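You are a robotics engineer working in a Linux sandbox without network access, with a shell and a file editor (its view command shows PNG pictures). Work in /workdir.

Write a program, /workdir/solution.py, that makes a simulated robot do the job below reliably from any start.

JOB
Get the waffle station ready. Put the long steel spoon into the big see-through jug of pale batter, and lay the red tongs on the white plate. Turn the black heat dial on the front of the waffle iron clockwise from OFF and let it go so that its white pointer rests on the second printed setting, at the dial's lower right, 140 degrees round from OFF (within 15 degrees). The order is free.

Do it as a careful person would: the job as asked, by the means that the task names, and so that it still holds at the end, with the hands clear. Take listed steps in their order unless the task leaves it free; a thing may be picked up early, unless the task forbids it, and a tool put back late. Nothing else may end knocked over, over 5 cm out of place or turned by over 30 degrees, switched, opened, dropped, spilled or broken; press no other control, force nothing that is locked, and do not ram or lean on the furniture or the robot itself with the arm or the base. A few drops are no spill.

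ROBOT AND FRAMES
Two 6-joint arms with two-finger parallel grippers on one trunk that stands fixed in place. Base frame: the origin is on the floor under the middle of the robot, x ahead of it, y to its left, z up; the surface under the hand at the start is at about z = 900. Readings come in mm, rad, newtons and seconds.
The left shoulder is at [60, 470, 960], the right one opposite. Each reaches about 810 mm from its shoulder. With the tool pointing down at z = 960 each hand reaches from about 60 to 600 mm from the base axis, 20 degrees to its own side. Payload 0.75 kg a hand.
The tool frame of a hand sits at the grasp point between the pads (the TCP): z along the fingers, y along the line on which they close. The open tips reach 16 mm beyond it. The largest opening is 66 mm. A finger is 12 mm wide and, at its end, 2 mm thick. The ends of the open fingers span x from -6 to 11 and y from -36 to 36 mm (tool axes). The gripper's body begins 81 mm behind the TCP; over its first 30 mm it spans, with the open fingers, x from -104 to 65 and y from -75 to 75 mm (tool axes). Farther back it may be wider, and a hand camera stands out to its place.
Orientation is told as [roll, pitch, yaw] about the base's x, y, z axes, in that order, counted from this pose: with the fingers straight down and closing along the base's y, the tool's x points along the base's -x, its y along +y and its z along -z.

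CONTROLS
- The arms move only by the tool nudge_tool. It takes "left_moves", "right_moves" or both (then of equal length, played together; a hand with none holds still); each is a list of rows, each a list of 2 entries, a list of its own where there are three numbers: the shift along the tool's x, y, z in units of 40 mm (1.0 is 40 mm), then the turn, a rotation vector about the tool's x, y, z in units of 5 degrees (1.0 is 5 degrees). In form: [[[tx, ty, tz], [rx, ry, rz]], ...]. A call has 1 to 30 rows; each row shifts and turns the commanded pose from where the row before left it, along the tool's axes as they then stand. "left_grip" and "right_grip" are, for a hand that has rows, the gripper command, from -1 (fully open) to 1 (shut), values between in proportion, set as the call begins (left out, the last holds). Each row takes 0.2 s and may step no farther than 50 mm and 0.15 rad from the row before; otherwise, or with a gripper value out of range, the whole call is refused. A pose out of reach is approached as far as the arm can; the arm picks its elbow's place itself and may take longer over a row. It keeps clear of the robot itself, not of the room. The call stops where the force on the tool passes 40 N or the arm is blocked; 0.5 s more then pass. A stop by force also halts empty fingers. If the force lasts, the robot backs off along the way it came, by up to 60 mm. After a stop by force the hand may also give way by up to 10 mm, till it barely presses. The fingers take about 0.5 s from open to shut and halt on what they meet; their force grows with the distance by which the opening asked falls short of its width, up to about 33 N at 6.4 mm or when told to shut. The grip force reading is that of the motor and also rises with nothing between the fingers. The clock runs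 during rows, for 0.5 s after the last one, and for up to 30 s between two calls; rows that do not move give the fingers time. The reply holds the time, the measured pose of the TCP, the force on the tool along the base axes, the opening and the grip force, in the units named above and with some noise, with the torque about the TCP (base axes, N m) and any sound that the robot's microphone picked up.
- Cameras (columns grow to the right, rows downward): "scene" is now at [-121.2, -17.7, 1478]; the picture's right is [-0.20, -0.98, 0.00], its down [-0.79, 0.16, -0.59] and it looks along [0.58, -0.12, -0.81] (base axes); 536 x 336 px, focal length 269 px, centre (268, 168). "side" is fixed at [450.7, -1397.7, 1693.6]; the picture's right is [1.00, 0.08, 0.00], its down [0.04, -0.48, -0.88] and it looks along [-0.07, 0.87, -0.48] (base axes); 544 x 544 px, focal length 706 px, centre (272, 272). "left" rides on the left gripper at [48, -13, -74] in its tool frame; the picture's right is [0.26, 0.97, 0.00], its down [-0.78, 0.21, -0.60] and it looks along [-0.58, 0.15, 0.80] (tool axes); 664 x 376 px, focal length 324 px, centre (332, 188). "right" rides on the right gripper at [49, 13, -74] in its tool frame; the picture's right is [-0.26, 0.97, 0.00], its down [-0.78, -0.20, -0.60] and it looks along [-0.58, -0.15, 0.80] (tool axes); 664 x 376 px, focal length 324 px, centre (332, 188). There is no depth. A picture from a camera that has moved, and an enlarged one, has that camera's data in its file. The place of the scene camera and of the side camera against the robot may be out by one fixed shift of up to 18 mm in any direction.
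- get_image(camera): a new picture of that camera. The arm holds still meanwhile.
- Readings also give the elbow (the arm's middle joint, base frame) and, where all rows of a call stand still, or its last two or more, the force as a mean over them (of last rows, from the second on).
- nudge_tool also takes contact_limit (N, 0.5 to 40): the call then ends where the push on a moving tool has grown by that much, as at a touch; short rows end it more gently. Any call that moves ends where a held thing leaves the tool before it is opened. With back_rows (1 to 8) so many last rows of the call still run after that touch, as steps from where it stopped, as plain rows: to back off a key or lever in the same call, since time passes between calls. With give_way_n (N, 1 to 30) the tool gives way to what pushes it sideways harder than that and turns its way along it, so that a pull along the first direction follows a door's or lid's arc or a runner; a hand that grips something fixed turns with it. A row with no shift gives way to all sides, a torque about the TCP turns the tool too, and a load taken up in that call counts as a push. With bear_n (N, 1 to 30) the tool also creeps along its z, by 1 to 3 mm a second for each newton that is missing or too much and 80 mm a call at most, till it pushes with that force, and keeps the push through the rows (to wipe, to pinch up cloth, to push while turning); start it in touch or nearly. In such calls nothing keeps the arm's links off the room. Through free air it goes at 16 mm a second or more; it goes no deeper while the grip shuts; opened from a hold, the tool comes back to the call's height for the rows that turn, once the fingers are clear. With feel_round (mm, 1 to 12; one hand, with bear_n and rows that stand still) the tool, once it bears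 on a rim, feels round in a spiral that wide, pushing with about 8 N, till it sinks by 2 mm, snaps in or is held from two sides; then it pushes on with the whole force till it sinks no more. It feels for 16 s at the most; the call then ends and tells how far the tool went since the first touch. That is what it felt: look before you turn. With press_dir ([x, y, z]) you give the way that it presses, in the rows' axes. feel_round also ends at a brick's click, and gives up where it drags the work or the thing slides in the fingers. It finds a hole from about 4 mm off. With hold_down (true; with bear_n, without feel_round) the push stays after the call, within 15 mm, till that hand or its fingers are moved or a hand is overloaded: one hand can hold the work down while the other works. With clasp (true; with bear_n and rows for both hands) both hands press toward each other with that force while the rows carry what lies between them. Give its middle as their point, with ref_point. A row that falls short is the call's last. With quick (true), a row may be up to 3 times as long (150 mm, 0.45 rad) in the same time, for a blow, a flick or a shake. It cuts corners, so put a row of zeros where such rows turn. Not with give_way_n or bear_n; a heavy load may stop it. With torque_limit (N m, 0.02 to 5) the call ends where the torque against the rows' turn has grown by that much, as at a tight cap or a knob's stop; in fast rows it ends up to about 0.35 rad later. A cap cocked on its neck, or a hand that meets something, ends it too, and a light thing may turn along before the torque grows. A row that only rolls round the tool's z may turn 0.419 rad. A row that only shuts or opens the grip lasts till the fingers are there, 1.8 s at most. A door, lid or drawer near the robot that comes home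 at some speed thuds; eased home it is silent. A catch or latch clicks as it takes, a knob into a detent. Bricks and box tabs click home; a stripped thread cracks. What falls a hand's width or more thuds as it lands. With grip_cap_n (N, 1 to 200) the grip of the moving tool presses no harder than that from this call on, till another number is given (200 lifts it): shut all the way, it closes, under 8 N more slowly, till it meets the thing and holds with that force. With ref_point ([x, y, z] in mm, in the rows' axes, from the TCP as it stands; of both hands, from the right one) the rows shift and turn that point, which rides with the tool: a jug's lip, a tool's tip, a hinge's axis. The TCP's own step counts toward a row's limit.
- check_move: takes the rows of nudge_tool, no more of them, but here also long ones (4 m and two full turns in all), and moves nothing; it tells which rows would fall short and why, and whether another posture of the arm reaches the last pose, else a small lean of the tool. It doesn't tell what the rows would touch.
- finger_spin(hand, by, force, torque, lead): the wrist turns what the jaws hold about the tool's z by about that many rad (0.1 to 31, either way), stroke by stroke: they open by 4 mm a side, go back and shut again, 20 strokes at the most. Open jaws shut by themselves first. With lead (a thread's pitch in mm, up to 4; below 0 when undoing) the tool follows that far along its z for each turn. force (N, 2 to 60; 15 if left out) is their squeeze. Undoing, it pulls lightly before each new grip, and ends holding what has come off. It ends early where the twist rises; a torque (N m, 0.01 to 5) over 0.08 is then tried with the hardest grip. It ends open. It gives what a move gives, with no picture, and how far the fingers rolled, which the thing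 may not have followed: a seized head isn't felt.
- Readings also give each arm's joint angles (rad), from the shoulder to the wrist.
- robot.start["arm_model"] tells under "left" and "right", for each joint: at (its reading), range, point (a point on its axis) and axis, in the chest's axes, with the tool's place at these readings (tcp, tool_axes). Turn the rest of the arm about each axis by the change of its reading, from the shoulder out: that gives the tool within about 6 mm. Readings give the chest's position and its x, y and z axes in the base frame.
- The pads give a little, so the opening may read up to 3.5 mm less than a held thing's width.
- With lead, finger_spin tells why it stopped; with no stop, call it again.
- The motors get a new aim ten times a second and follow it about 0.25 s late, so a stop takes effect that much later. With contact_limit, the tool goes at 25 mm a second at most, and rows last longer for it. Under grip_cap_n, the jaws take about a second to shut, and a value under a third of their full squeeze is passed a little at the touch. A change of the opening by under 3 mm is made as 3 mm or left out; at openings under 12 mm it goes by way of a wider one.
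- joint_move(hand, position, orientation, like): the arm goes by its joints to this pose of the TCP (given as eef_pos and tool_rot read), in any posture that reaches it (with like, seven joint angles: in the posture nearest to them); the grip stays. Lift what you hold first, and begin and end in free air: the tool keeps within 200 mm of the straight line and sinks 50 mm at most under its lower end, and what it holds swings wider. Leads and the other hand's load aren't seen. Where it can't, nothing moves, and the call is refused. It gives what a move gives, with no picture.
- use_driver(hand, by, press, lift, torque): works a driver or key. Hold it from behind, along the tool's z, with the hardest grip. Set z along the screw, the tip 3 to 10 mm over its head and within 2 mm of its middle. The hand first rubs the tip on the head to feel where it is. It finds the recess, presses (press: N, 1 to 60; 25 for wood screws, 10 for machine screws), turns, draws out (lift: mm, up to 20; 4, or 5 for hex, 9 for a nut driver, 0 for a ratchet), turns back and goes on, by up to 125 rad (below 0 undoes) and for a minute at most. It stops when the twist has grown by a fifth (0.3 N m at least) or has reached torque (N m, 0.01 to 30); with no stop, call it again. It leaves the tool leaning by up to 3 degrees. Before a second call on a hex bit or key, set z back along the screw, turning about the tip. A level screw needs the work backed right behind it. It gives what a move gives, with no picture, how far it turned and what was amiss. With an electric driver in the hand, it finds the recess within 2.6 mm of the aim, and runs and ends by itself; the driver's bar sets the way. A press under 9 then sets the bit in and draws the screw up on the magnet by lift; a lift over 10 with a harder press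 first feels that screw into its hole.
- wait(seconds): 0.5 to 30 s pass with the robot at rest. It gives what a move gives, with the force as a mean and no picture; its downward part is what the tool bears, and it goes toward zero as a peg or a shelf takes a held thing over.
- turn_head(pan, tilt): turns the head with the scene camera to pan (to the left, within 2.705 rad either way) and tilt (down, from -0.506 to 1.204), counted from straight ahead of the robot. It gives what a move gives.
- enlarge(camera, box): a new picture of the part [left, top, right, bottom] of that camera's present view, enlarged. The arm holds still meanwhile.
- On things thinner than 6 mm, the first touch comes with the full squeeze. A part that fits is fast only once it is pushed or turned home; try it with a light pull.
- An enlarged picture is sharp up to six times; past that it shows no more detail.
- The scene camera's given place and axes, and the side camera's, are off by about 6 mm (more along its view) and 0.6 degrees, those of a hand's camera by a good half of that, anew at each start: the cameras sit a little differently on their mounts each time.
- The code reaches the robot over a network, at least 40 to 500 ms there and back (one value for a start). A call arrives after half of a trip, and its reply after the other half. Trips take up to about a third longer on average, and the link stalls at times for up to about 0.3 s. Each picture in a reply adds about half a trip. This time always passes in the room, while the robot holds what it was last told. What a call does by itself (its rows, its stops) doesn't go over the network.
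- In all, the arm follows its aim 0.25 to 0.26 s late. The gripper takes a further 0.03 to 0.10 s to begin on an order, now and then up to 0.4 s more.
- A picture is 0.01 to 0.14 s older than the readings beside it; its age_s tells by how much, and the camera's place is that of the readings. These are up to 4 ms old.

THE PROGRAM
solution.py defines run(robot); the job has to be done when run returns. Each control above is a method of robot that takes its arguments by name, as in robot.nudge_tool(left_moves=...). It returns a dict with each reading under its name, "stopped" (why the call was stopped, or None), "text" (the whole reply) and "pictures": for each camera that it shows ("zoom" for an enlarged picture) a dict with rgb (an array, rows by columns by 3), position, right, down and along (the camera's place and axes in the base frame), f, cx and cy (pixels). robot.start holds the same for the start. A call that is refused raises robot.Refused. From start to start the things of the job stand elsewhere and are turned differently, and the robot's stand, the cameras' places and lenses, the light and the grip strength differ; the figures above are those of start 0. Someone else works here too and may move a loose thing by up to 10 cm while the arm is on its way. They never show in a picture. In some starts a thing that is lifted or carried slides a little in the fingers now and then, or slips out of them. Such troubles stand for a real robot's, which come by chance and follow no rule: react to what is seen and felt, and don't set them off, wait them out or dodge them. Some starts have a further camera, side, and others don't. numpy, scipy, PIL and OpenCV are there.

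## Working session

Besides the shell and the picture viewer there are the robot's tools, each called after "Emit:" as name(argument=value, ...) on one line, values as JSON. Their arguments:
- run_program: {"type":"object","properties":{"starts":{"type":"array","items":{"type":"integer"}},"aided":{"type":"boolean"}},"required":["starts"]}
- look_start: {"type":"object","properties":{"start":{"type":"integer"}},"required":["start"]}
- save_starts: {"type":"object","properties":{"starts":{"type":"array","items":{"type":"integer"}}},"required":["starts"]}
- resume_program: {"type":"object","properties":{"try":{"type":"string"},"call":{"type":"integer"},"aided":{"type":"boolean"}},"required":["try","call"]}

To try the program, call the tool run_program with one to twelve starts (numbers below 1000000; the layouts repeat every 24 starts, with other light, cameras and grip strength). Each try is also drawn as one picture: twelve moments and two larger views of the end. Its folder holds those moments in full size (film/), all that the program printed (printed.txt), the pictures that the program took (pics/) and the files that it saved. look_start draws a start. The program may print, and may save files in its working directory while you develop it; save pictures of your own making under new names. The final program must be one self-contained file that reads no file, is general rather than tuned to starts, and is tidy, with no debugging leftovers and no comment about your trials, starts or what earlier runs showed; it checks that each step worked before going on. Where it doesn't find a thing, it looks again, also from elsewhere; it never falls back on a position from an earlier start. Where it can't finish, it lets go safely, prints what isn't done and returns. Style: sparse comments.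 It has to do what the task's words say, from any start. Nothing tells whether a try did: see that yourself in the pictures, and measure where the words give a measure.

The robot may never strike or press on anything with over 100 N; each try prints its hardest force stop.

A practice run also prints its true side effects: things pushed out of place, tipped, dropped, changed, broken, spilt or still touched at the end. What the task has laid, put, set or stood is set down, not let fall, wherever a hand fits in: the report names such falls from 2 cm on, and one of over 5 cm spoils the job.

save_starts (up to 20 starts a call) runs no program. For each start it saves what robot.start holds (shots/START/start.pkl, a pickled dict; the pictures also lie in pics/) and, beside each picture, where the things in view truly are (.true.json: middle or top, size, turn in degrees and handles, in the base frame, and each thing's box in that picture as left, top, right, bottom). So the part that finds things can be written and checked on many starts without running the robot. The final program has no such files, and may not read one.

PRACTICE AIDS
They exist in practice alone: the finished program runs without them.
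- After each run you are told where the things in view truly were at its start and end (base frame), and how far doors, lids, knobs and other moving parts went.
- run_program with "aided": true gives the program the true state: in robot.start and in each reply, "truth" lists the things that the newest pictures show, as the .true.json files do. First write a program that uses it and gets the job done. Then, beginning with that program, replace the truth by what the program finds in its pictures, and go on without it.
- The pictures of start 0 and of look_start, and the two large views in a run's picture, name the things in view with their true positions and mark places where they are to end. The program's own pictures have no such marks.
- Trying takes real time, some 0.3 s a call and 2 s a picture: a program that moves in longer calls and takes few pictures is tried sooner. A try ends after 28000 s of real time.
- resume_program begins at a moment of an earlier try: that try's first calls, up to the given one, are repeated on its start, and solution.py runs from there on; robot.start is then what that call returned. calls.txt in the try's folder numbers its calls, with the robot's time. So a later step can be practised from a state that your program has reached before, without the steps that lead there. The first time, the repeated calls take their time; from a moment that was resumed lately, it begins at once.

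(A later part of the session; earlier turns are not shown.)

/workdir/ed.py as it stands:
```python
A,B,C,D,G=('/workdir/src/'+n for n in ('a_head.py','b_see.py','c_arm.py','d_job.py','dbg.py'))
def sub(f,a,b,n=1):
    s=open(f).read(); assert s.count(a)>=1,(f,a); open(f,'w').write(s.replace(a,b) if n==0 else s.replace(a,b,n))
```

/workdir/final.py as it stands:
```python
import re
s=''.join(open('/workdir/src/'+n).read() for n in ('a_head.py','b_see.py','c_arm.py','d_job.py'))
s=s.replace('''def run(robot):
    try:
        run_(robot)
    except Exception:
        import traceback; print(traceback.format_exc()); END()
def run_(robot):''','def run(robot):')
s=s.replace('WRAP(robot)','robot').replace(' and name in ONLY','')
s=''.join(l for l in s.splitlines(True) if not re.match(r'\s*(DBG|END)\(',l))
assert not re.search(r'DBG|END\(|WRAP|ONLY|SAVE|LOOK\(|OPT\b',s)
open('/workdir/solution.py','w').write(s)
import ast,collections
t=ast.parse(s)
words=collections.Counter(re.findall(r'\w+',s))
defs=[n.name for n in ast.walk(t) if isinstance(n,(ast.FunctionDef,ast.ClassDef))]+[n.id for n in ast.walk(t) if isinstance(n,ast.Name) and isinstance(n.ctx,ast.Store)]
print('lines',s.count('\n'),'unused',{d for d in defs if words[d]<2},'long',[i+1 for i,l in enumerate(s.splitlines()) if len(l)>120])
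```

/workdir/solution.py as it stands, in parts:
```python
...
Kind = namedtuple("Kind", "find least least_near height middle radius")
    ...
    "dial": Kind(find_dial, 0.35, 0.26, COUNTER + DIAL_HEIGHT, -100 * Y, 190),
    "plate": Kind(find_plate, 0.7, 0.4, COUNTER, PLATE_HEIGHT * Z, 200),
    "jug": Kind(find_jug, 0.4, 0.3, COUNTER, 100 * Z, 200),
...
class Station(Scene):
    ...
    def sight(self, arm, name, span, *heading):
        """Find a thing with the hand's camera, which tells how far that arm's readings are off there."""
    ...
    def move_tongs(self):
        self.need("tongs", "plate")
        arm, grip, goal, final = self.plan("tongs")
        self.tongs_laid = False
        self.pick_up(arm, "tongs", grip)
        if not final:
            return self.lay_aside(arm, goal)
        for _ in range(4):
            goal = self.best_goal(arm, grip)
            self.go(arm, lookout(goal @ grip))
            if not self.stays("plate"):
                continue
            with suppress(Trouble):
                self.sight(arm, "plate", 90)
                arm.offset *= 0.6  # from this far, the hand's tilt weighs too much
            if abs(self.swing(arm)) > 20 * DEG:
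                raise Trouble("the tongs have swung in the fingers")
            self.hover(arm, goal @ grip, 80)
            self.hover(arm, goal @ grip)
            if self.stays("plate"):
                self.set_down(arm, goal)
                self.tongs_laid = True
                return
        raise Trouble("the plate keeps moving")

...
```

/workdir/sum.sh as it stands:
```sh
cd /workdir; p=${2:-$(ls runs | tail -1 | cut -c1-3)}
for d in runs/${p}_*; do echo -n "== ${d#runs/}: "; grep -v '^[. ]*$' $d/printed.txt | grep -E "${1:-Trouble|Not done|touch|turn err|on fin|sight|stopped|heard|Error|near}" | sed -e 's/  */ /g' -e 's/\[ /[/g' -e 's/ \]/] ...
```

Emit:
run_program(starts=[2421,2417,1232,2445,2443,2402])

```text
start 2421: the program ran to its end; ended at 221 s after 152 calls; force stops 0; side effects: none; picture: runs/038_start2421/film.png
truly, at the start (base frame, mm): spoon middle [347.0, 205.0, 909.0], turned 4.0 degrees; batter jug middle [571.0, 325.0, 973.0], turned 6.0 degrees; tongs middle [390.0, -94.0, 915.0], turned 0.0 degrees; side plate middle [409.0, -321.0, 910.0], turned -83.0 degrees; waffle heat dial middle [582.0, -19.0, 964.0], turned to 0.0 degrees (shut 0.0, open 210.0)
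truly, at the end (base frame, mm): spoon middle [574.0, 314.0, 990.0], turned 168.0 degrees; batter jug middle [574.0, 323.0, 973.0], turned 6.0 degrees; tongs middle [400.0, -287.0, 932.0], turned -45.0 degrees; side plate middle [396.0, -317.0, 910.0], turned -90.0 degrees; waffle heat dial middle [582.0, -19.0, 964.0], turned to 140.2 degrees (shut 0.0, open 210.0)
truly, parts that move: waffle heat dial turns from 0 (shut) to 210 (open) degrees: 0 at the start, 0 to 140.3 on the way, 140.2 at the end; top counter unit drawer slides from 0 (shut) to 475 (open) mm: 0 at the start, 0 to 0 on the way, 0 at the end; waffle iron lid turns from 0 (shut) to 86 (open) degrees: -0 at the start, -0 to -0 on the way, -0 at the end; second counter unit drawer slides from 0 (shut) to 475 (open) mm: 0 at the start, 0 to 0 on the way, 0 at the end; blender speed dial turns from 0 (shut) to 120 (open) degrees: 0 at the start, 0 to 0 on the way, 0 at the end; pulse key slides from 0 (shut) to 2 (open) mm: -0 at the start, -0 to -0 on the way, -0 at the end; frothing disc turns from 0 (shut) to 360 (open) degrees: 0 at the start, 0 to 0 on the way, 0 at the end; blender hood turns from 0 (shut) to 98 (open) degrees: -0 at the start, -0 to -0 on the way, -0 at the end
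                                                                                                                                                                                                                                                                                                                                                                                                                                                                                                                                                                                                                                                                                                                                                                                                                                                                                                                                                                                                                                                                                                                                                                                                                                                                                                                                                                                                                                                                                                                                                                                                                                                                                                                                                                                                                                                                                                                                                                                                                                                                                                                                                                                                                                                                                                                                                                                                                                                                                                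                                                                                                  .

start 2417: the program ran to its end; ended at 197 s after 131 calls; force stops 0; side effects: none; picture: runs/038_start2417/film.png
truly, at the start (base frame, mm): spoon middle [339.0, 196.0, 909.0], turned -4.0 degrees; batter jug middle [570.0, 252.0, 973.0], turned -129.0 degrees; tongs middle [342.0, 2.0, 915.0], turned -172.0 degrees; side plate middle [348.0, -241.0, 910.0], turned 11.0 degrees; waffle heat dial middle [532.0, -69.0, 964.0], turned to 0.0 degrees (shut 0.0, open 210.0); blender speed dial middle [650.0, 621.0, 1066.0], turned to 0.0 degrees (shut 0.0, open 120.0)
truly, at the end (base frame, mm): spoon middle [595.0, 248.0, 991.0], turned 155.0 degrees; batter jug middle [570.0, 252.0, 973.0], turned -130.0 degrees; tongs middle [333.0, -256.0, 932.0], turned 135.0 degrees; side plate middle [348.0, -241.0, 910.0], turned 12.0 degrees; waffle heat dial middle [532.0, -69.0, 964.0], turned to 138.4 degrees (shut 0.0, open 210.0); blender speed dial middle [650.0, 621.0, 1066.0], turned to 0.0 degrees (shut 0.0, open 120.0)
truly, parts that move: waffle heat dial turns from 0 (shut) to 210 (open) degrees: 0 at the start, 0 to 138.4 on the way, 138.4 at the end; blender speed dial turns from 0 (shut) to 120 (open) degrees: 0 at the start, 0 to 0 on the way, 0 at the end; top counter unit drawer slides from 0 (shut) to 475 (open) mm: 0 at the start, 0 to 0 on the way, 0 at the end; second counter unit drawer slides from 0 (shut) to 475 (open) mm: 0 at the start, 0 to 0 on the way, 0 at the end; waffle iron lid turns from 0 (shut) to 86 (open) degrees: -0 at the start, -0 to -0 on the way, -0 at the end; right counter cupboard door turns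 from 0 (shut) to 108 (open) degrees: 0 at the start, 0 to 0 on the way, 0 at the end; blender hood turns from 0 (shut) to 98 (open) degrees: -0 at the start, -0 to -0 on the way, -0 at the end; frothing disc turns from 0 (shut) to 360 (open) degrees: 0 at the start, 0 to 0 on the way, 0 at the end
                                                                                                                                                                                                                                                                                                                                                                                                                                                                                                                                                                                                                                                                                                                                                                                                                                                                                                                                                                                                                                                                                                                                                                                                                                                                                                                                                                                                                                                                                                                                                                                                                                                                                                                                                                                                                                                                                                                                                                                                                                                                                                                                                                                    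                                                                                                                                                                                                                                                                                                                                                                                                              .

start 1232: the program ran to its end; ended at 267 s after 131 calls; force stops 0; side effects: none; picture: runs/038_start1232/film.png
truly, at the start (base frame, mm): spoon middle [326.0, 217.0, 909.0], turned 89.0 degrees; batter jug middle [593.0, 244.0, 973.0], turned -175.0 degrees; tongs middle [363.0, -196.0, 915.0], turned -124.0 degrees; side plate middle [362.0, -484.0, 910.0], turned -22.0 degrees; waffle heat dial middle [582.0, -19.0, 964.0], turned to 0.0 degrees (shut 0.0, open 210.0)
truly, at the end (base frame, mm): spoon middle [628.0, 237.0, 991.0], turned 157.0 degrees; batter jug middle [593.0, 243.0, 973.0], turned -175.0 degrees; tongs middle [389.0, -476.0, 932.0], turned -118.0 degrees; side plate middle [362.0, -484.0, 910.0], turned -22.0 degrees; waffle heat dial middle [582.0, -19.0, 964.0], turned to 138.2 degrees (shut 0.0, open 210.0)
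truly, parts that move: waffle heat dial turns from 0 (shut) to 210 (open) degrees: 0 at the start, 0 to 138.2 on the way, 138.2 at the end; top counter unit drawer slides from 0 (shut) to 475 (open) mm: 0 at the start, 0 to 0 on the way, 0 at the end; second counter unit drawer slides from 0 (shut) to 475 (open) mm: 0 at the start, 0 to 0 on the way, 0 at the end; waffle iron lid turns from 0 (shut) to 86 (open) degrees: -0 at the start, -0 to -0 on the way, -0 at the end; blender speed dial turns from 0 (shut) to 120 (open) degrees: 0 at the start, 0 to 0 on the way, 0 at the end
                                                                                                                                                                                                                                                                                                                                                                                                                                                                                                                                                                                                                                                                                                                                                                                                                                                                                                                                                                                                                                                                                                                                                                                                                                                                                                                                                                                                                                                                                                                                                                                                                                                                                                                                                                                                                                                                                   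                                                                                                                                                                                                                                                                                                                                                                                                                                                                                                                                                                                                                                                                                                               .

start 2445: the program ran to its end; ended at 234 s after 144 calls; force stops 0; side effects: none; picture: runs/038_start2445/film.png
truly, at the start (base frame, mm): spoon middle [347.0, 205.0, 909.0], turned 4.0 degrees; batter jug middle [571.0, 325.0, 973.0], turned 6.0 degrees; tongs middle [390.0, -94.0, 915.0], turned 0.0 degrees; side plate middle [409.0, -321.0, 910.0], turned -83.0 degrees; waffle heat dial middle [582.0, -19.0, 964.0], turned to 0.0 degrees (shut 0.0, open 210.0)
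truly, at the end (base frame, mm): spoon middle [570.0, 310.0, 990.0], turned 154.0 degrees; batter jug middle [572.0, 324.0, 973.0], turned 7.0 degrees; tongs middle [414.0, -289.0, 930.0], turned 32.0 degrees; side plate middle [410.0, -321.0, 910.0], turned -82.0 degrees; waffle heat dial middle [582.0, -19.0, 964.0], turned to 139.1 degrees (shut 0.0, open 210.0)
truly, parts that move: waffle heat dial turns from 0 (shut) to 210 (open) degrees: 0 at the start, 0 to 139.1 on the way, 139.1 at the end; top counter unit drawer slides from 0 (shut) to 475 (open) mm: 0 at the start, 0 to 0 on the way, 0 at the end; second counter unit drawer slides from 0 (shut) to 475 (open) mm: 0 at the start, 0 to 0 on the way, 0 at the end; waffle iron lid turns from 0 (shut) to 86 (open) degrees: -0 at the start, -0 to -0 on the way, -0 at the end; blender speed dial turns from 0 (shut) to 120 (open) degrees: 0 at the start, 0 to 0 on the way, 0 at the end; right counter cupboard door turns from 0 (shut) to 108 (open) degrees: 0 at the start, 0 to 0 on the way, 0 at the end
                                                                                                                                                                                                                                                                                                                                                                                                                                                                                                                                                                                                                                                                                                                                                                                                                                                                                                                                                                                                                                                                                                                                                                                                                                                                                                                                                                        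                                                                                                                                                                                                                                                                                                                                                                                                                                                                                                                                                                                                                                                                                                                                                                                                                                                                                                                                                                                                                                                                                                                                                                                                                          .

start 2443: the program ran to its end; ended at 216 s after 136 calls; force stops 0; side effects: none; picture: runs/038_start2443/film.png
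truly, at the start (base frame, mm): spoon middle [337.0, 185.0, 909.0], turned 89.0 degrees; batter jug middle [577.0, 313.0, 973.0], turned 50.0 degrees; tongs middle [431.0, -113.0, 915.0], turned -82.0 degrees; side plate middle [313.0, -396.0, 910.0], turned 164.0 degrees; waffle heat dial middle [532.0, -69.0, 964.0], turned to 0.0 degrees (shut 0.0, open 210.0); blender speed dial middle [650.0, 621.0, 1066.0], turned to 0.0 degrees (shut 0.0, open 120.0); pulse key middle [655.0, 691.0, 1059.0], slid to -0.0 (shut 0.0, open 2.0)
truly, at the end (base frame, mm): spoon middle [576.0, 283.0, 991.0], turned 155.0 degrees; batter jug middle [569.0, 309.0, 973.0], turned 54.0 degrees; tongs middle [323.0, -403.0, 932.0], turned -120.0 degrees; side plate middle [313.0, -396.0, 910.0], turned 164.0 degrees; waffle heat dial middle [532.0, -69.0, 964.0], turned to 138.6 degrees (shut 0.0, open 210.0); blender speed dial middle [650.0, 621.0, 1066.0], turned to 0.0 degrees (shut 0.0, open 120.0)
truly, parts that move: waffle heat dial turns from 0 (shut) to 210 (open) degrees: 0 at the start, 0 to 138.6 on the way, 138.6 at the end; blender speed dial turns from 0 (shut) to 120 (open) degrees: 0 at the start, 0 to 0 on the way, 0 at the end; pulse key slides from 0 (shut) to 2 (open) mm: -0 at the start, -0 to -0 on the way, -0 at the end; top counter unit drawer slides from 0 (shut) to 475 (open) mm: 0 at the start, 0 to 0 on the way, 0 at the end; waffle iron lid turns from 0 (shut) to 86 (open) degrees: -0 at the start, -0 to -0 on the way, -0 at the end; second counter unit drawer slides from 0 (shut) to 475 (open) mm: 0 at the start, 0 to 0 on the way, 0 at the end; frothing disc turns from 0 (shut) to 360 (open) degrees: 0 at the start, 0 to 0 on the way, 0 at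 the end; blender hood turns from 0 (shut) to 98 (open) degrees: -0 at the start, -0 to -0 on the way, -0 at the end
                                                                                                                                                                                                                                                                                                                                                                                                                                                                                                                                                                                                                                                                                                                                                                                                                                                                                                                                                                                                                                                                                                                                                                                                                                                                                                                                                                                                                                                                                                                                                                                                                                                                                                                                                                                                                                                                                                                                                                                                                                                                                                                                                                                                                                                                                                                                                                           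                                                                                                                                                                                                                       .

start 2402: the program ran to its end; ended at 285 s after 157 calls; force stops 0; side effects: none; picture: runs/038_start2402/film.png
truly, at the start (base frame, mm): spoon middle [500.0, 376.0, 909.0], turned 83.0 degrees; batter jug middle [630.0, 392.0, 973.0], turned -162.0 degrees; tongs middle [457.0, 38.0, 915.0], turned -69.0 degrees; side plate middle [369.0, -269.0, 910.0], turned 57.0 degrees; waffle heat dial middle [582.0, 81.0, 964.0], turned to 0.0 degrees (shut 0.0, open 210.0)
truly, at the end (base frame, mm): spoon middle [663.0, 398.0, 990.0], turned 173.0 degrees; batter jug middle [630.0, 392.0, 973.0], turned -162.0 degrees; tongs middle [382.0, -279.0, 932.0], turned -120.0 degrees; side plate middle [369.0, -269.0, 910.0], turned 57.0 degrees; waffle heat dial middle [582.0, 81.0, 964.0], turned to 135.4 degrees (shut 0.0, open 210.0)
truly, parts that move: waffle heat dial turns from 0 (shut) to 210 (open) degrees: 0 at the start, 0 to 139.8 on the way, 135.4 at the end; top counter unit drawer slides from 0 (shut) to 475 (open) mm: 0 at the start, 0 to 0 on the way, 0 at the end; waffle iron lid turns from 0 (shut) to 86 (open) degrees: -0 at the start, -0 to -0 on the way, -0 at the end; second counter unit drawer slides from 0 (shut) to 475 (open) mm: 0 at the start, 0 to 0 on the way, 0 at the end; third counter unit drawer slides from 0 (shut) to 475 (open) mm: 0 at the start, 0 to 0 on the way, 0 at the end; blender speed dial turns from 0 (shut) to 120 (open) degrees: 0 at the start, 0 to 0 on the way, 0 at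 the end; blender hood turns from 0 (shut) to 98 (open) degrees: -0 at the start, -0 to -0 on the way, -0 at the end; frothing disc turns from 0 (shut) to 360 (open) degrees: 0 at the start, 0 to 0 on the way, 0 at the end
                                                                                                                                                                                                                                                                                                                                                                                                                                                                                                                                                                                                                                                                                                                                                                                                                                                                                                                                                                                                                                                                                                                                                                                                                                                                                                                                                                                                                                                                                                                                                                                                                                                                                                                                                                                                                                                                                                                                                                                                                                                                                                                                                                                                                                                                 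                                                                                                                                                                                                                                                                                                                                 .
```

```bash
cd /workdir && bash sum.sh "Trouble|Not done|stopped|heard|Error|swing|sight dial|stays jug|on fin|stroke|pointer" 038
```

```text
== 038_start1232: pointer -0.38 [1. 0.1] 1.14; swing -2.00 0.48 0.48;pointer 0.00 [1. 0.3] 1.15; stroke 0.47 right 5 24 [0. 49.]; dial 0.64; stroke 0.53 right 5 24 [0. 49.]; on fin 40 [-5.1 -1.1 -0.4] [582.6 -10.8 962.4]; on fin 22 [-0.8 -0.2 1.5] [581.2 -11.5 962.7]; on fin 12 [-0.8 0.3 -0.5] [580.4 -11.9 962.8]; on fin 0 [1.2 -0.3 -0.4] [580.4 -11.9 962.8];pointer 52.50 [-0.2 0.7] 1.09; stroke 0.60 right 5 24 [232.5 320.]; dial 0.45; stroke 0.66 right 0 24 [232.5 320.]; on fin 40 [-3.4 -2.5 2.3] [582.4 -10. 959.5]; on fin 22 [-0.7 0.8 -0.1] [582.8 -10.1 960.3]; on fin 12 [-0.5 0.6 1.] [582.6 -10.8 960.9]; on fin 0 [1.3 0.3 -0.6] [582.6 -10.8 960.9];pointer 136.87 [-0.2 0.2] 1.03; jug 0.86; swing -2.00 0.50 0.50; jug 0.86; jug 0.74;pointer 136.50 [-0.3 0.1] 1.03;
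== 038_start2402: pointer -1.12 [0.8 0.6] 1.15;pointer -0.75 [0.7 0.6] 1.15; swing 0.00 0.49 0.49;pointer 0.38 [0.8 0.3] 1.15; stroke 0.67 left 0 29 [0.4 140.]; dial 0.91; stroke 0.67 left 0 29 [0.4 140.]; on fin 40 [-1.9 -1.9 -4.1] [591.8 89.7 958.9]; on fin 22 [0.3 1.4 0.5] [591.4 89.7 959.5]; on fin 12 [0.1 0.7 -1.3] [591.5 89.1 959.7]; on fin 0 [0.9 0.6 -0.7] [591.5 89.1 959.7];pointer 130.88 [-0.8 0.5] 1.09; stroke 0.86 left 0 24 [310.9 320.]; dial 0.64; stroke 0.86 left 0 24 [310.9 320.]; on fin 40 [4.1 -2.7 -1.8] [594.6 94. 957.1]; on fin 22 [0.1 3.1 -0.5] [595.2 94. 957.8]; on fin 12 [-1.5 0. 1.1] [593.3 93. 958.7]; on fin 0 [-1.2 -1.1 -2.6] [593.3 93. 958.7];pointer 134.25 [-0.5 0.3] 1.09; jug 0.78; swing 2.00 0.53 0.53; jug 0.87; jug 0.68;pointer 134.25 [-0.6 0.3] 1.09;
== 038_start2417: pointer -0.38 [0.8 0.1] 1.13; swing 4.00 0.21 0.21;pointer -0.38 [0.9 0.1] 1.13; stroke 0.59 right 0 24 [-0.4 48.8]; dial 1.00; stroke 0.59 right 0 24 [-0.4 48.8]; on fin 40 [-0.1 6.8 -2.5] [539.8 -79.9 951.7]; on fin 22 [-1.1 -0.2 2.2] [537.4 -79.6 953.7]; on fin 12 [0.7 0.7 -0.8] [538.6 -79.7 953.9]; on fin 0 [1.8 0.2 -1.3] [538.6 -79.7 953.9];pointer 48.38 [0.4 1.1] 1.13; stroke 0.75 right 0 29 [228.4 320.]; dial 0.64; stroke 0.75 right 0 29 [228.4 320.]; on fin 40 [-0.4 7.2 4.8] [538.4 -76.2 949.9]; on fin 22 [0.4 1.7 -2.3] [539. -75.5 950.4]; on fin 12 [-0.8 0. -1.] [539. -75.8 951.]; on fin 0 [0.7 0.1 -1.8] [539. -75.8 951.];pointer 141.38 [0.1 1.] 1.06; jug 0.81; swing 0.00 0.42 0.42; jug 0.82; jug 0.49;pointer 137.25 [-0.4 0.2] 1.06;
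== 038_start2421: pointer 0.38 [0.8 0.2] 1.13;Trouble: the tongs cannot be seen under the hand;pointer -0.38 [0.6 0.4] 1.13; swing -80.00 0.00 0.00;pointer -0.75 [0.8 0.5] 1.14; swing 4.00 0.33 0.33;pointer 0.00 [0.7 0.3] 1.14; stroke 0.51 left -15 29 [0. 140.]; dial 0.55; stroke 0.26 left -20 29 [0. 140.]; on fin 40 [-7.6 5.9 4.5] [578.2 -33.5 971.2]; on fin 22 [-0. -0.3 1.8] [577.2 -32.1 970.7]; on fin 12 [0.2 -0.9 -0.2] [578.1 -31.7 970.5]; on fin 0 [0.7 -0.7 -1.5] [578.1 -31.7 970.5];pointer 138.00 [-0.4 0.1] 1.06; jug 0.83; swing -10.00 0.47 0.45; jug 0.84; jug 0.51;pointer 138.38 [-0.4 0.1] 1.06;
== 038_start2443: pointer 0.38 [0.8 0.1] 1.16; swing -2.00 0.48 0.48;pointer -1.50 [0.2 0.1] 1.15; stroke 0.59 right 0 24 [-1.5 48.]; dial 0.91; stroke 0.59 right 0 24 [-1.5 48.]; on fin 40 [-6.7 6.7 0.2] [532.8 -61.3 961.3]; on fin 22 [-1.6 1.4 1.] [531. -62. 961.6]; on fin 12 [-0.2 0.2 0.7] [531. -62. 962.]; on fin 0 [1.7 -0.8 -2.] [531. -62. 962.];pointer 48.38 [0.4 1.1] 1.16; stroke 0.75 right 0 29 [228.4 320.]; dial 0.73; stroke 0.75 right 0 29 [228.4 320.]; on fin 40 [-2.1 -0. 2.5] [533.1 -58.3 959.5]; on fin 22 [-2.1 1.1 -4.3] [533.6 -58.9 959.8]; on fin 22 [-0. -0.2 0.3] [533.4 -59. 960.2]; on fin 12 [0.6 -0. -1.3] [533.5 -59.1 959.6]; on fin 0 [0.2 1.7 -3.1] [533.5 -59.1 959.6];pointer 136.50 [-0.9 0.5] 1.08; jug 0.85; swing -2.00 0.49 0.49; jug 0.86; jug 0.45;pointer 141.38 [0.1 1.1] 1.10;
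== 038_start2445: pointer -0.75 [1.1 0.] 1.14;Trouble: the tongs cannot be seen under the hand;pointer 2.25 [1.1 0.] 1.14; swing 4.00 0.35 0.35;pointer 0.00 [1.2 0.2] 1.14; stroke 0.59 right 0 24 [0. 49.]; dial 1.00; stroke 0.59 right 0 24 [0. 49.]; on fin 40 [4.4 4.5 -0.1] [595. -36.9 951.7]; on fin 22 [1.2 -1.4 1.5] [593.8 -36.1 953.6]; on fin 12 [0.2 -1.8 -2.8] [596. -36.2 953.3]; on fin 0 [-1. -0. -2.1] [596. -36.2 953.3];pointer 49.50 [0.1 0.8] 1.09; stroke 0.69 right 5 29 [229.5 320.]; dial 0.55; stroke 0.75 right 0 29 [229.5 320.]; on fin 40 [1.6 12.3 4.8] [594.3 -32.8 950.7]; on fin 22 [-0.3 5.6 0.3] [594.6 -32.3 951.5]; on fin 22 [2. -1. -0.6] [594.3 -31.6 951.5]; on fin 12 [-0.3 -0.8 -1.] [594.8 -31.5 952.2]; on fin 0 [-0.5 1.4 -0.7] [594.8 -31.5 952.2];pointer 138.75 [0.1 0.1] 1.05; jug 0.86; swing -8.00 0.44 0.42; jug 0.85; jug 0.60;pointer 138.75 [0. 0.1] 1.05;
```

```bash
cd /workdir && grep -v '^[. ]*$' runs/038_start2421/printed.txt | grep -v "spot \(dial\|jug\|spoon\)\|pointer\|shaft" | sed 's/  */ /g' | cut -c1-140 | sed -n 10,100p
```

```text
 travel right 84.00 [[300.0, -280.0, 1030.0], [341.0, -93.0, 1030.0]]
 #15 t15.8 r 17 {} [ 342.7 -92.4 1032. ] F [-11. -15. -8.] gap 66.00 0.00 
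 sight tongs 0.89 [ 377. -105.3 897.2][0. 0. 1.2] [-24.9 -12.3 -2.8]
 #17 t17.9 r 6 {} [ 387. -105.8 967. ] F [-0. -0. 5.] gap 66.00 0.10 
 reach err [ 2.1 -1. -1. ] [0.2 0. 0.3]
 near [382. -92.8 897.2][ 0. 0. -1.] 0.31 0.60
Trouble: the tongs cannot be seen under the hand
 travel right 20.86 [[299.0, -378.0, 1170.0], [240.0, -560.0, 1170.0]]
 #19 t22.3 r 18 {} [ 239.9 -559.2 1170.9] F [ 9. -4. 7.] gap 66.00 0.10 
 spot plate [ 420.8 -307.4 900. ] 1.00 [ 408. -300.2 913.8][0. 0. 0.]
 spot tongs [401.9 -93. 900. ] 0.98 [421.6 -37.9 901.5][ 0. 0. -22.4]
 plan tongs right 24 0.42 0.42 [ 420.9 -307.6 914. ][ 0. 0. -45.]
 travel right 38.30 [[267.0, -209.0, 1077.0], [344.0, -6.0, 988.0]]
 #25 t30.3 r 22 {} [344.3 -6.6 985.6] F [ -8. -23. -7.] gap 66.00 0.00 
 sight tongs 0.95 [404.7 -60.4 885.8][ 0. 0. -21.9] [-18.2 -22.5 -14.2]
 #27 t32.4 r 6 {} [392.5 -50.5 964.6] F [11. 23. 1.] gap 66.00 0.10 
 reach err [ 1.3 -0.3 -2.8] [0. 0.1 0.3]
 near [402.7 -60.4 885.8][ 0. 0. -22.9] 0.90 0.60
 #29 t33.5 r 2 {} [392.1 -54.3 949.1] F [ 4. 10. 4.] gap 66.00 0.00 
 reach err [ 0.3 -0.8 -0.3] [-0.2 -0. -0.3]
 #30 t34.8 r 4 {'ear_n': 5.0} [392.6 -54.5 941.7] F [2. 5. 5.] gap 66.00 0.10 
 #31 t36.3 r 4 {'ear_n': 5.0} [393.2 -54.3 934.3] F [1. 2. 6.] gap 66.00 0.10 
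 #32 t37.8 r 4 {'ear_n': 5.0} [393.4 -54.3 922.3] F [1. 3. 6.] gap 66.00 0.00 
 #33 t39.2 r 4 {'ear_n': 5.0} [393.2 -54.6 914. ] F [-1. 3. 10.] gap 66.00 0.00 
 #34 t40.6 r 4 {'ear_n': 5.0} [393.1 -54.6 913.9] F [-0. 2. 9.] gap 66.00 0.00 
 touch [ 1.3 -1.1 -5.5]
 #35 t42.9 r 6 {'cap_n': 200.0, '_grip': 1.0} [394.1 -55.2 913. ] F [ 1. 5. 10.] gap 10.90 33.10 
 #36 t45.9 r 12 {} [394.8 -52.9 984.9] F [ 0. 1. -10.] gap 11.20 32.60 
 travel right 37.29 [[328.0, -260.0, 1002.0]]
 #37 t48.4 r 9 {} [ 329.4 -260.1 1003.3] F [ 8. 13. 1.] gap 11.20 33.40 
 stays plate [ 420.9 -307.6 900. ] 0.46 [ 408.6 -300.7 912.4][0. 0. 0.]
 sight plate 0.58 [ 415. -241.6 900. ][0. 0. 0.] [-5.1 65.8 0. ]
 swing -80.00 0.00 0.00
 #41 t51.6 r 12 {} [ 418.2 -269.8 1014.3] F [-12. -9. -5.] gap 11.20 32.90 
 reach err [-0. -1.2 0.9] [-0.3 0.4 0.4]
 #42 t53.4 r 6 {} [ 419.1 -269.7 955.5] F [2. 1. 5.] gap 11.20 33.20 
 reach err [ 0.9 -1.1 0.1] [0.1 0.2 0.4]
 stays plate [ 420.1 -307.3 900. ] 0.58 [ 410.6 -302.8 909.7][0. 0. 0.]
 #44 t54.8 r 4 {'ear_n': 5.0} [ 418.1 -269.8 943.9] F [1. 2. 5.] gap 11.20 33.40 
 #45 t56.2 r 4 {'ear_n': 5.0} [ 418.9 -269.3 933.8] F [1. 2. 6.] gap 11.20 33.20 
 #46 t57.5 r 4 {'ear_n': 5.0} [ 418.9 -269.5 930.7] F [1. 1. 6.] gap 11.20 32.90 
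 #47 t58.9 r 4 {'ear_n': 5.0} [ 419. -269.3 928.7] F [ 0. 2. 10.] gap 11.20 32.60 
 #48 t60.2 r 4 {'ear_n': 5.0} [ 419.2 -269.3 928.7] F [-2. 1. 8.] gap 11.20 32.80 
 touch [ 1. -0.7 -4.7]
 #49 t61.4 r 2 {'_grip': 0.11} [ 419.3 -269.1 928.2] F [-1. -0. 7.] gap 30.00 2.60 
 #50 t62.6 r 2 {'_grip': -0.45} [ 419.1 -269.4 926.6] F [-3. -2. 2.] gap 48.00 0.10 
 #51 t63.7 r 2 {'_grip': -1.0} [ 419.1 -269.9 926.4] F [1. 0. 5.] gap 66.00 0.10 
 #52 t66.5 r 11 {} [ 420.8 -267.7 1003.3] F [ 2. 0. -8.] gap 66.00 0.00 
 travel right 39.66 [[240.0, -560.0, 1170.0]]
 #53 t70.2 r 15 {} [ 240.1 -561.5 1173.1] F [ 7. -2. 2.] gap 66.00 0.00 
 spot plate [ 419.5 -308. 900. ] 0.91 [ 411.8 -294.6 912.5][0. 0. 0.]
 spot tongs [ 420.9 -307.6 914. ] 0.96 [ 461.9 -260.5 912. ][ 0. 0. -47.7]
 plan tongs right 1 0.92 1.00 [ 423.4 -301.2 914. ][ 0. 0. -45.]
 travel right 65.09 [[509.0, -314.0, 1044.0]]
 #59 t77.7 r 19 {} [ 509.9 -313.9 1042. ] F [-18. -7. -8.] gap 66.00 0.00 
 sight tongs 0.93 [ 439.1 -266.2 928.3][ 0. 0. -48.] [-20.7 -6.6 14.3]
 #61 t80.5 r 9 {} [ 432.4 -260.3 983.1] F [16. 8. 1.] gap 66.00 0.00 
 reach err [-1. 0.8 1.1] [-0.3 -0.1 -0.3]
 near [ 448.6 -281.2 928.3][ 0. 0. -49.9] 1.00 0.52
 #63 t81.7 r 3 {} [ 449.3 -281. 963.4] F [1. 2. 6.] gap 66.00 0.00 
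 reach err [-0.9 0.5 -0.6] [-0.1 0.1 0. ]
 #64 t83.1 r 4 {'ear_n': 5.0} [ 449.7 -281.6 951.9] F [2. 2. 6.] gap 66.00 0.10 
 #65 t84.4 r 4 {'ear_n': 5.0} [ 449.2 -281.8 939.9] F [1. 1. 5.] gap 66.00 0.10 
 #66 t85.8 r 4 {'ear_n': 5.0} [ 450.3 -281.3 931.1] F [2. 1. 9.] gap 65.80 0.00 
 #67 t87.2 r 4 {'ear_n': 5.0} [ 450.5 -281.3 929.3] F [4. 4. 8.] gap 66.00 0.10 
 #68 t88.5 r 4 {'ear_n': 5.0} [ 450.8 -281.3 928.6] F [3. 3. 9.] gap 66.00 0.00 
 touch [ 0.6 0.2 -5.4]
 #69 t90.9 r 6 {'cap_n': 200.0, '_grip': 1.0} [ 450.7 -282.2 926.9] F [-4. -1. 4.] gap 8.10 19.00 
 #70 t93.6 r 11 {} [ 452.5 -281.4 999.3] F [ 2. 2. -10.] gap 8.10 18.90 
 travel right 59.91 [[447.0, -352.0, 1044.0]]
 #71 t95.1 r 4 {} [ 447.2 -351.1 1043.3] F [16. 6. 1.] gap 8.10 18.20 
 stays plate [ 423.4 -301.2 900. ] 0.93 [ 393.8 -295.6 914.8][0. 0. 0.]
 travel right 104.18 [[430.0, -354.0, 1044.0]]
 #73 t96.3 r 2 {} [ 430.9 -356.9 1043.9] F [16. 4. 4.] gap 8.10 18.40 
 stays plate [ 407.1 -303.5 900. ] 0.97 [ 394.8 -295.8 914. ][0. 0. 0.]
 sight plate 0.78 [ 388.7 -306.2 906.2][0. 0. 0.] [-18.8 -2.9 6.2]
 swing 4.00 0.33 0.33
 #77 t98.8 r 8 {} [ 396.3 -306.8 1013.2] F [15. 7. 2.] gap 8.10 18.50 
 reach err [-0.4 -1.2 -0.8] [-0.1 -0. 0. ]
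 #78 t100.5 r 6 {} [ 396.2 -305.7 957.3] F [ 2. -1. 5.] gap 8.10 18.80 
 reach err [-0.5 -0.1 1.3] [ 0.2 -0.1 0. ]
 stays plate [ 407.5 -303.2 900. ] 0.79 [ 397.9 -298.3 910.6][0. 0. 0.]
 #80 t102.0 r 4 {'ear_n': 5.0} [ 395.6 -305.6 947.3] F [2. 0. 4.] gap 8.10 18.50 
 #81 t103.3 r 4 {'ear_n': 5.0} [ 395.6 -305.1 938. ] F [2. 0. 5.] gap 8.10 19.10 
 #82 t104.7 r 4 {'ear_n': 5.0} [ 395.4 -305.3 928.6] F [1. 1. 4.] gap 8.10 18.70 
 #83 t106.0 r 4 {'ear_n': 5.0} [ 395.7 -305.3 925.7] F [ 2. 0. 14.] gap 7.90 18.40 
 #84 t107.4 r 4 {'ear_n': 5.0} [ 395.7 -305.3 925.8] F [-2. -2. 6.] gap 7.90 18.40 
 touch [-1. 0.3 -8.2]
 #85 t108.6 r 2 {'_grip': 0.17} [ 395.6 -305.4 925.5] F [-4. -3. 2.] gap 27.80 2.50 
 #86 t114.3 r 2 {'_grip': -0.41} [ 395.3 -305.3 924.5] F [-1. -2. 4.] gap 47.20 1.20 
 #87 t115.5 r 2 {'_grip': -1.0} [ 395.3 -305.6 924.4] F [-0. -2. 3.] gap 66.00 0.10 
```

View /workdir/runs/038_start2421/film.png

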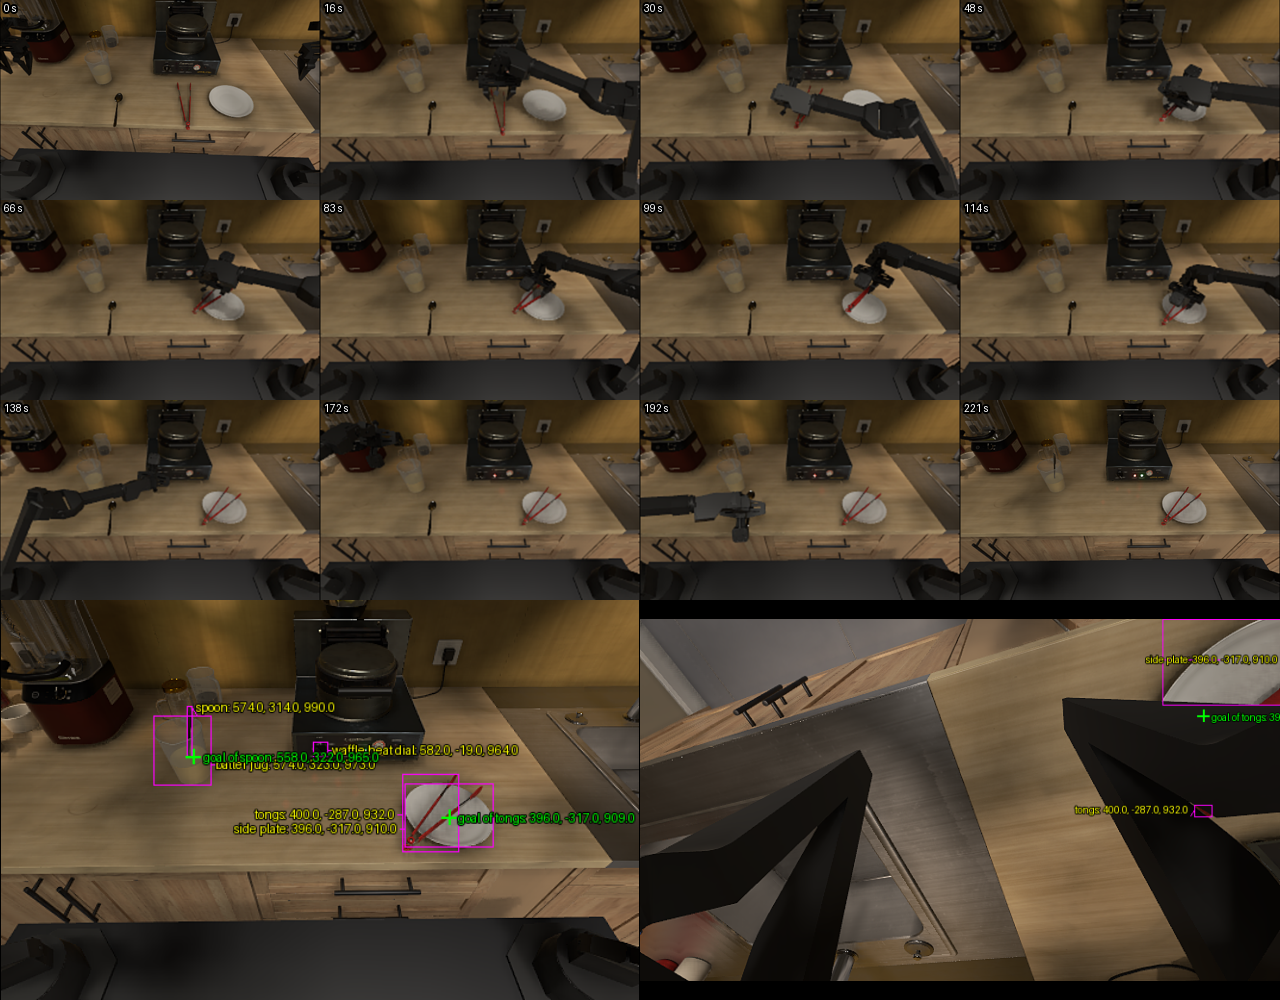

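```bash
cd /workdir && python3 - <<'E'
import glob,re,numpy as np
num=lambda s:[np.array([float(x) for x in b.split()]) for b in re.findall(r'\[([^\]]*)\]',s)]
R=[]
for d in sorted(glob.glob('runs/03[012368]_*')):
    t=None;p=None;pl=None
    for l in open(d+'/printed.txt'):
        w=l.split()
        if len(w)<3 or 'None' in l: continue
        if w[:2]==['sight','tongs']: t=num(l)[2]
        if w[:2]==['sight','plate']: R.append((float(w[2]),d[5:],num(l)[2].round().tolist(),t.round().tolist()))
for r in sorted(R)[:22]: print(*r)
print(len(R),np.percentile([r[0] for r in R],[25,50,75]), max(np.hypot(*r[2][:2]) for r in R if r[0]>.7))
E
```

```text
0.34 036_start1215 [-22.0, 45.0, 6.0] [17.0, -27.0, -6.0]
0.46 030_start24 [-4.0, 24.0, 8.0] [2.0, 16.0, 2.0]
0.58 038_start2421 [-5.0, 66.0, 0.0] [-18.0, -22.0, -14.0]
0.6 031_start45 [-8.0, 13.0, -3.0] [-14.0, 1.0, -10.0]
0.61 031_start29 [18.0, -27.0, -16.0] [20.0, -5.0, 10.0]
0.61 031_start31 [-2.0, 1.0, 2.0] [3.0, 14.0, 3.0]
0.63 032_start64 [-24.0, 4.0, 20.0] [-15.0, -0.0, 2.0]
0.64 038_start2445 [4.0, -5.0, 8.0] [-10.0, -6.0, -13.0]
0.67 032_start51 [-2.0, -16.0, 0.0] [6.0, -14.0, -5.0]
0.7 033_start82 [30.0, -30.0, 10.0] [41.0, -30.0, 7.0]
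0.74 031_start44 [-14.0, 13.0, 0.0] [-8.0, -4.0, 1.0]
0.76 031_start41 [-4.0, -3.0, -12.0] [-3.0, -4.0, -9.0]
0.77 033_start64 [-15.0, 9.0, 1.0] [-16.0, 4.0, 3.0]
0.77 038_start2443 [12.0, 3.0, 1.0] [12.0, 13.0, 3.0]
0.78 032_start67 [5.0, 16.0, 1.0] [-0.0, 21.0, 3.0]
0.78 038_start2421 [-19.0, -3.0, 6.0] [-21.0, -7.0, 14.0]
0.79 032_start59 [-10.0, 2.0, -6.0] [-7.0, 1.0, -7.0]
0.8 031_start42 [2.0, 15.0, 3.0] [5.0, 9.0, 2.0]
0.8 031_start47 [-21.0, 3.0, 0.0] [-12.0, -5.0, -5.0]
0.81 032_start50 [9.0, -6.0, 0.0] [16.0, -7.0, 0.0]
0.82 032_start70 [-1.0, 2.0, 2.0] [-2.0, 7.0, 3.0]
0.83 031_start40 [-7.0, -5.0, 1.0] [-6.0, -5.0, 4.0]
52 [0.77   0.845  0.9225] 34.132096331752024
```

```bash
cd /workdir && python3 - <<'E'
from ed import *
sub(D,'''                self.sight(arm, "plate", 90)
                arm.offset *= 0.6''','''                self.sight(arm, "plate", 48)
            arm.offset *= 0.6''')
sub(B,'Kind(find_plate, 0.7, 0.4,','Kind(find_plate, 0.7, 0.65,')
E
python3 final.py && cp solution.py final_039.py && rm -rf src_039 && cp -r src src_039 && grep -nE "DBG|ONLY|WRAP|END\(|SAVE|open\(|pickle" solution.py; grep -n -A12 "def dial_lookout" solution.py; md5sum solution.py
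```

```text
lines 1335 unused {'run'} long []
1234:    def dial_lookout(self, arm, tool, back):
1235-        """A pose about that far behind a grip from which the hand's camera takes in the words round the dial."""
1236-        changes = grid([-25, 0, 25, 50], [-25, 0, 25], [0], [-14, 0, 14], [-14, 0, 14], [0])
1237-        tools = tool @ pose(changes[:, :3] - back * Z, turn((changes[:, 3:] + 14 * Y) * DEG))
1238-        words = np.array([[0, -right, up] for _, right, up, _, _ in PANEL_WORDS[:6]])
1239-        spots = at(self.where["dial"], np.vstack(words[:, None] + grid([0], [-25, 0, 25], [-20, 0, 20])))
1240-        room = (distance(at(tools, FINGER_POINTS), self.solids()).min(-1) - 40) / 30
1241-        safe = np.minimum(np.minimum(arm.ease(tools, self.solids()), room), 0.5)
1242-        return tools[np.argmax(arm.sees(tools, spots).mean(-1) + safe - norm(changes, axis=1) / 400)]
1243-
1244-    def sight_dial(self, arm, tool):
1245-        self.go(arm, self.dial_lookout(arm, tool, 85))
1246-        with suppress(Trouble):
86d001f76451c50c21f09a1654e06f75  solution.py
```

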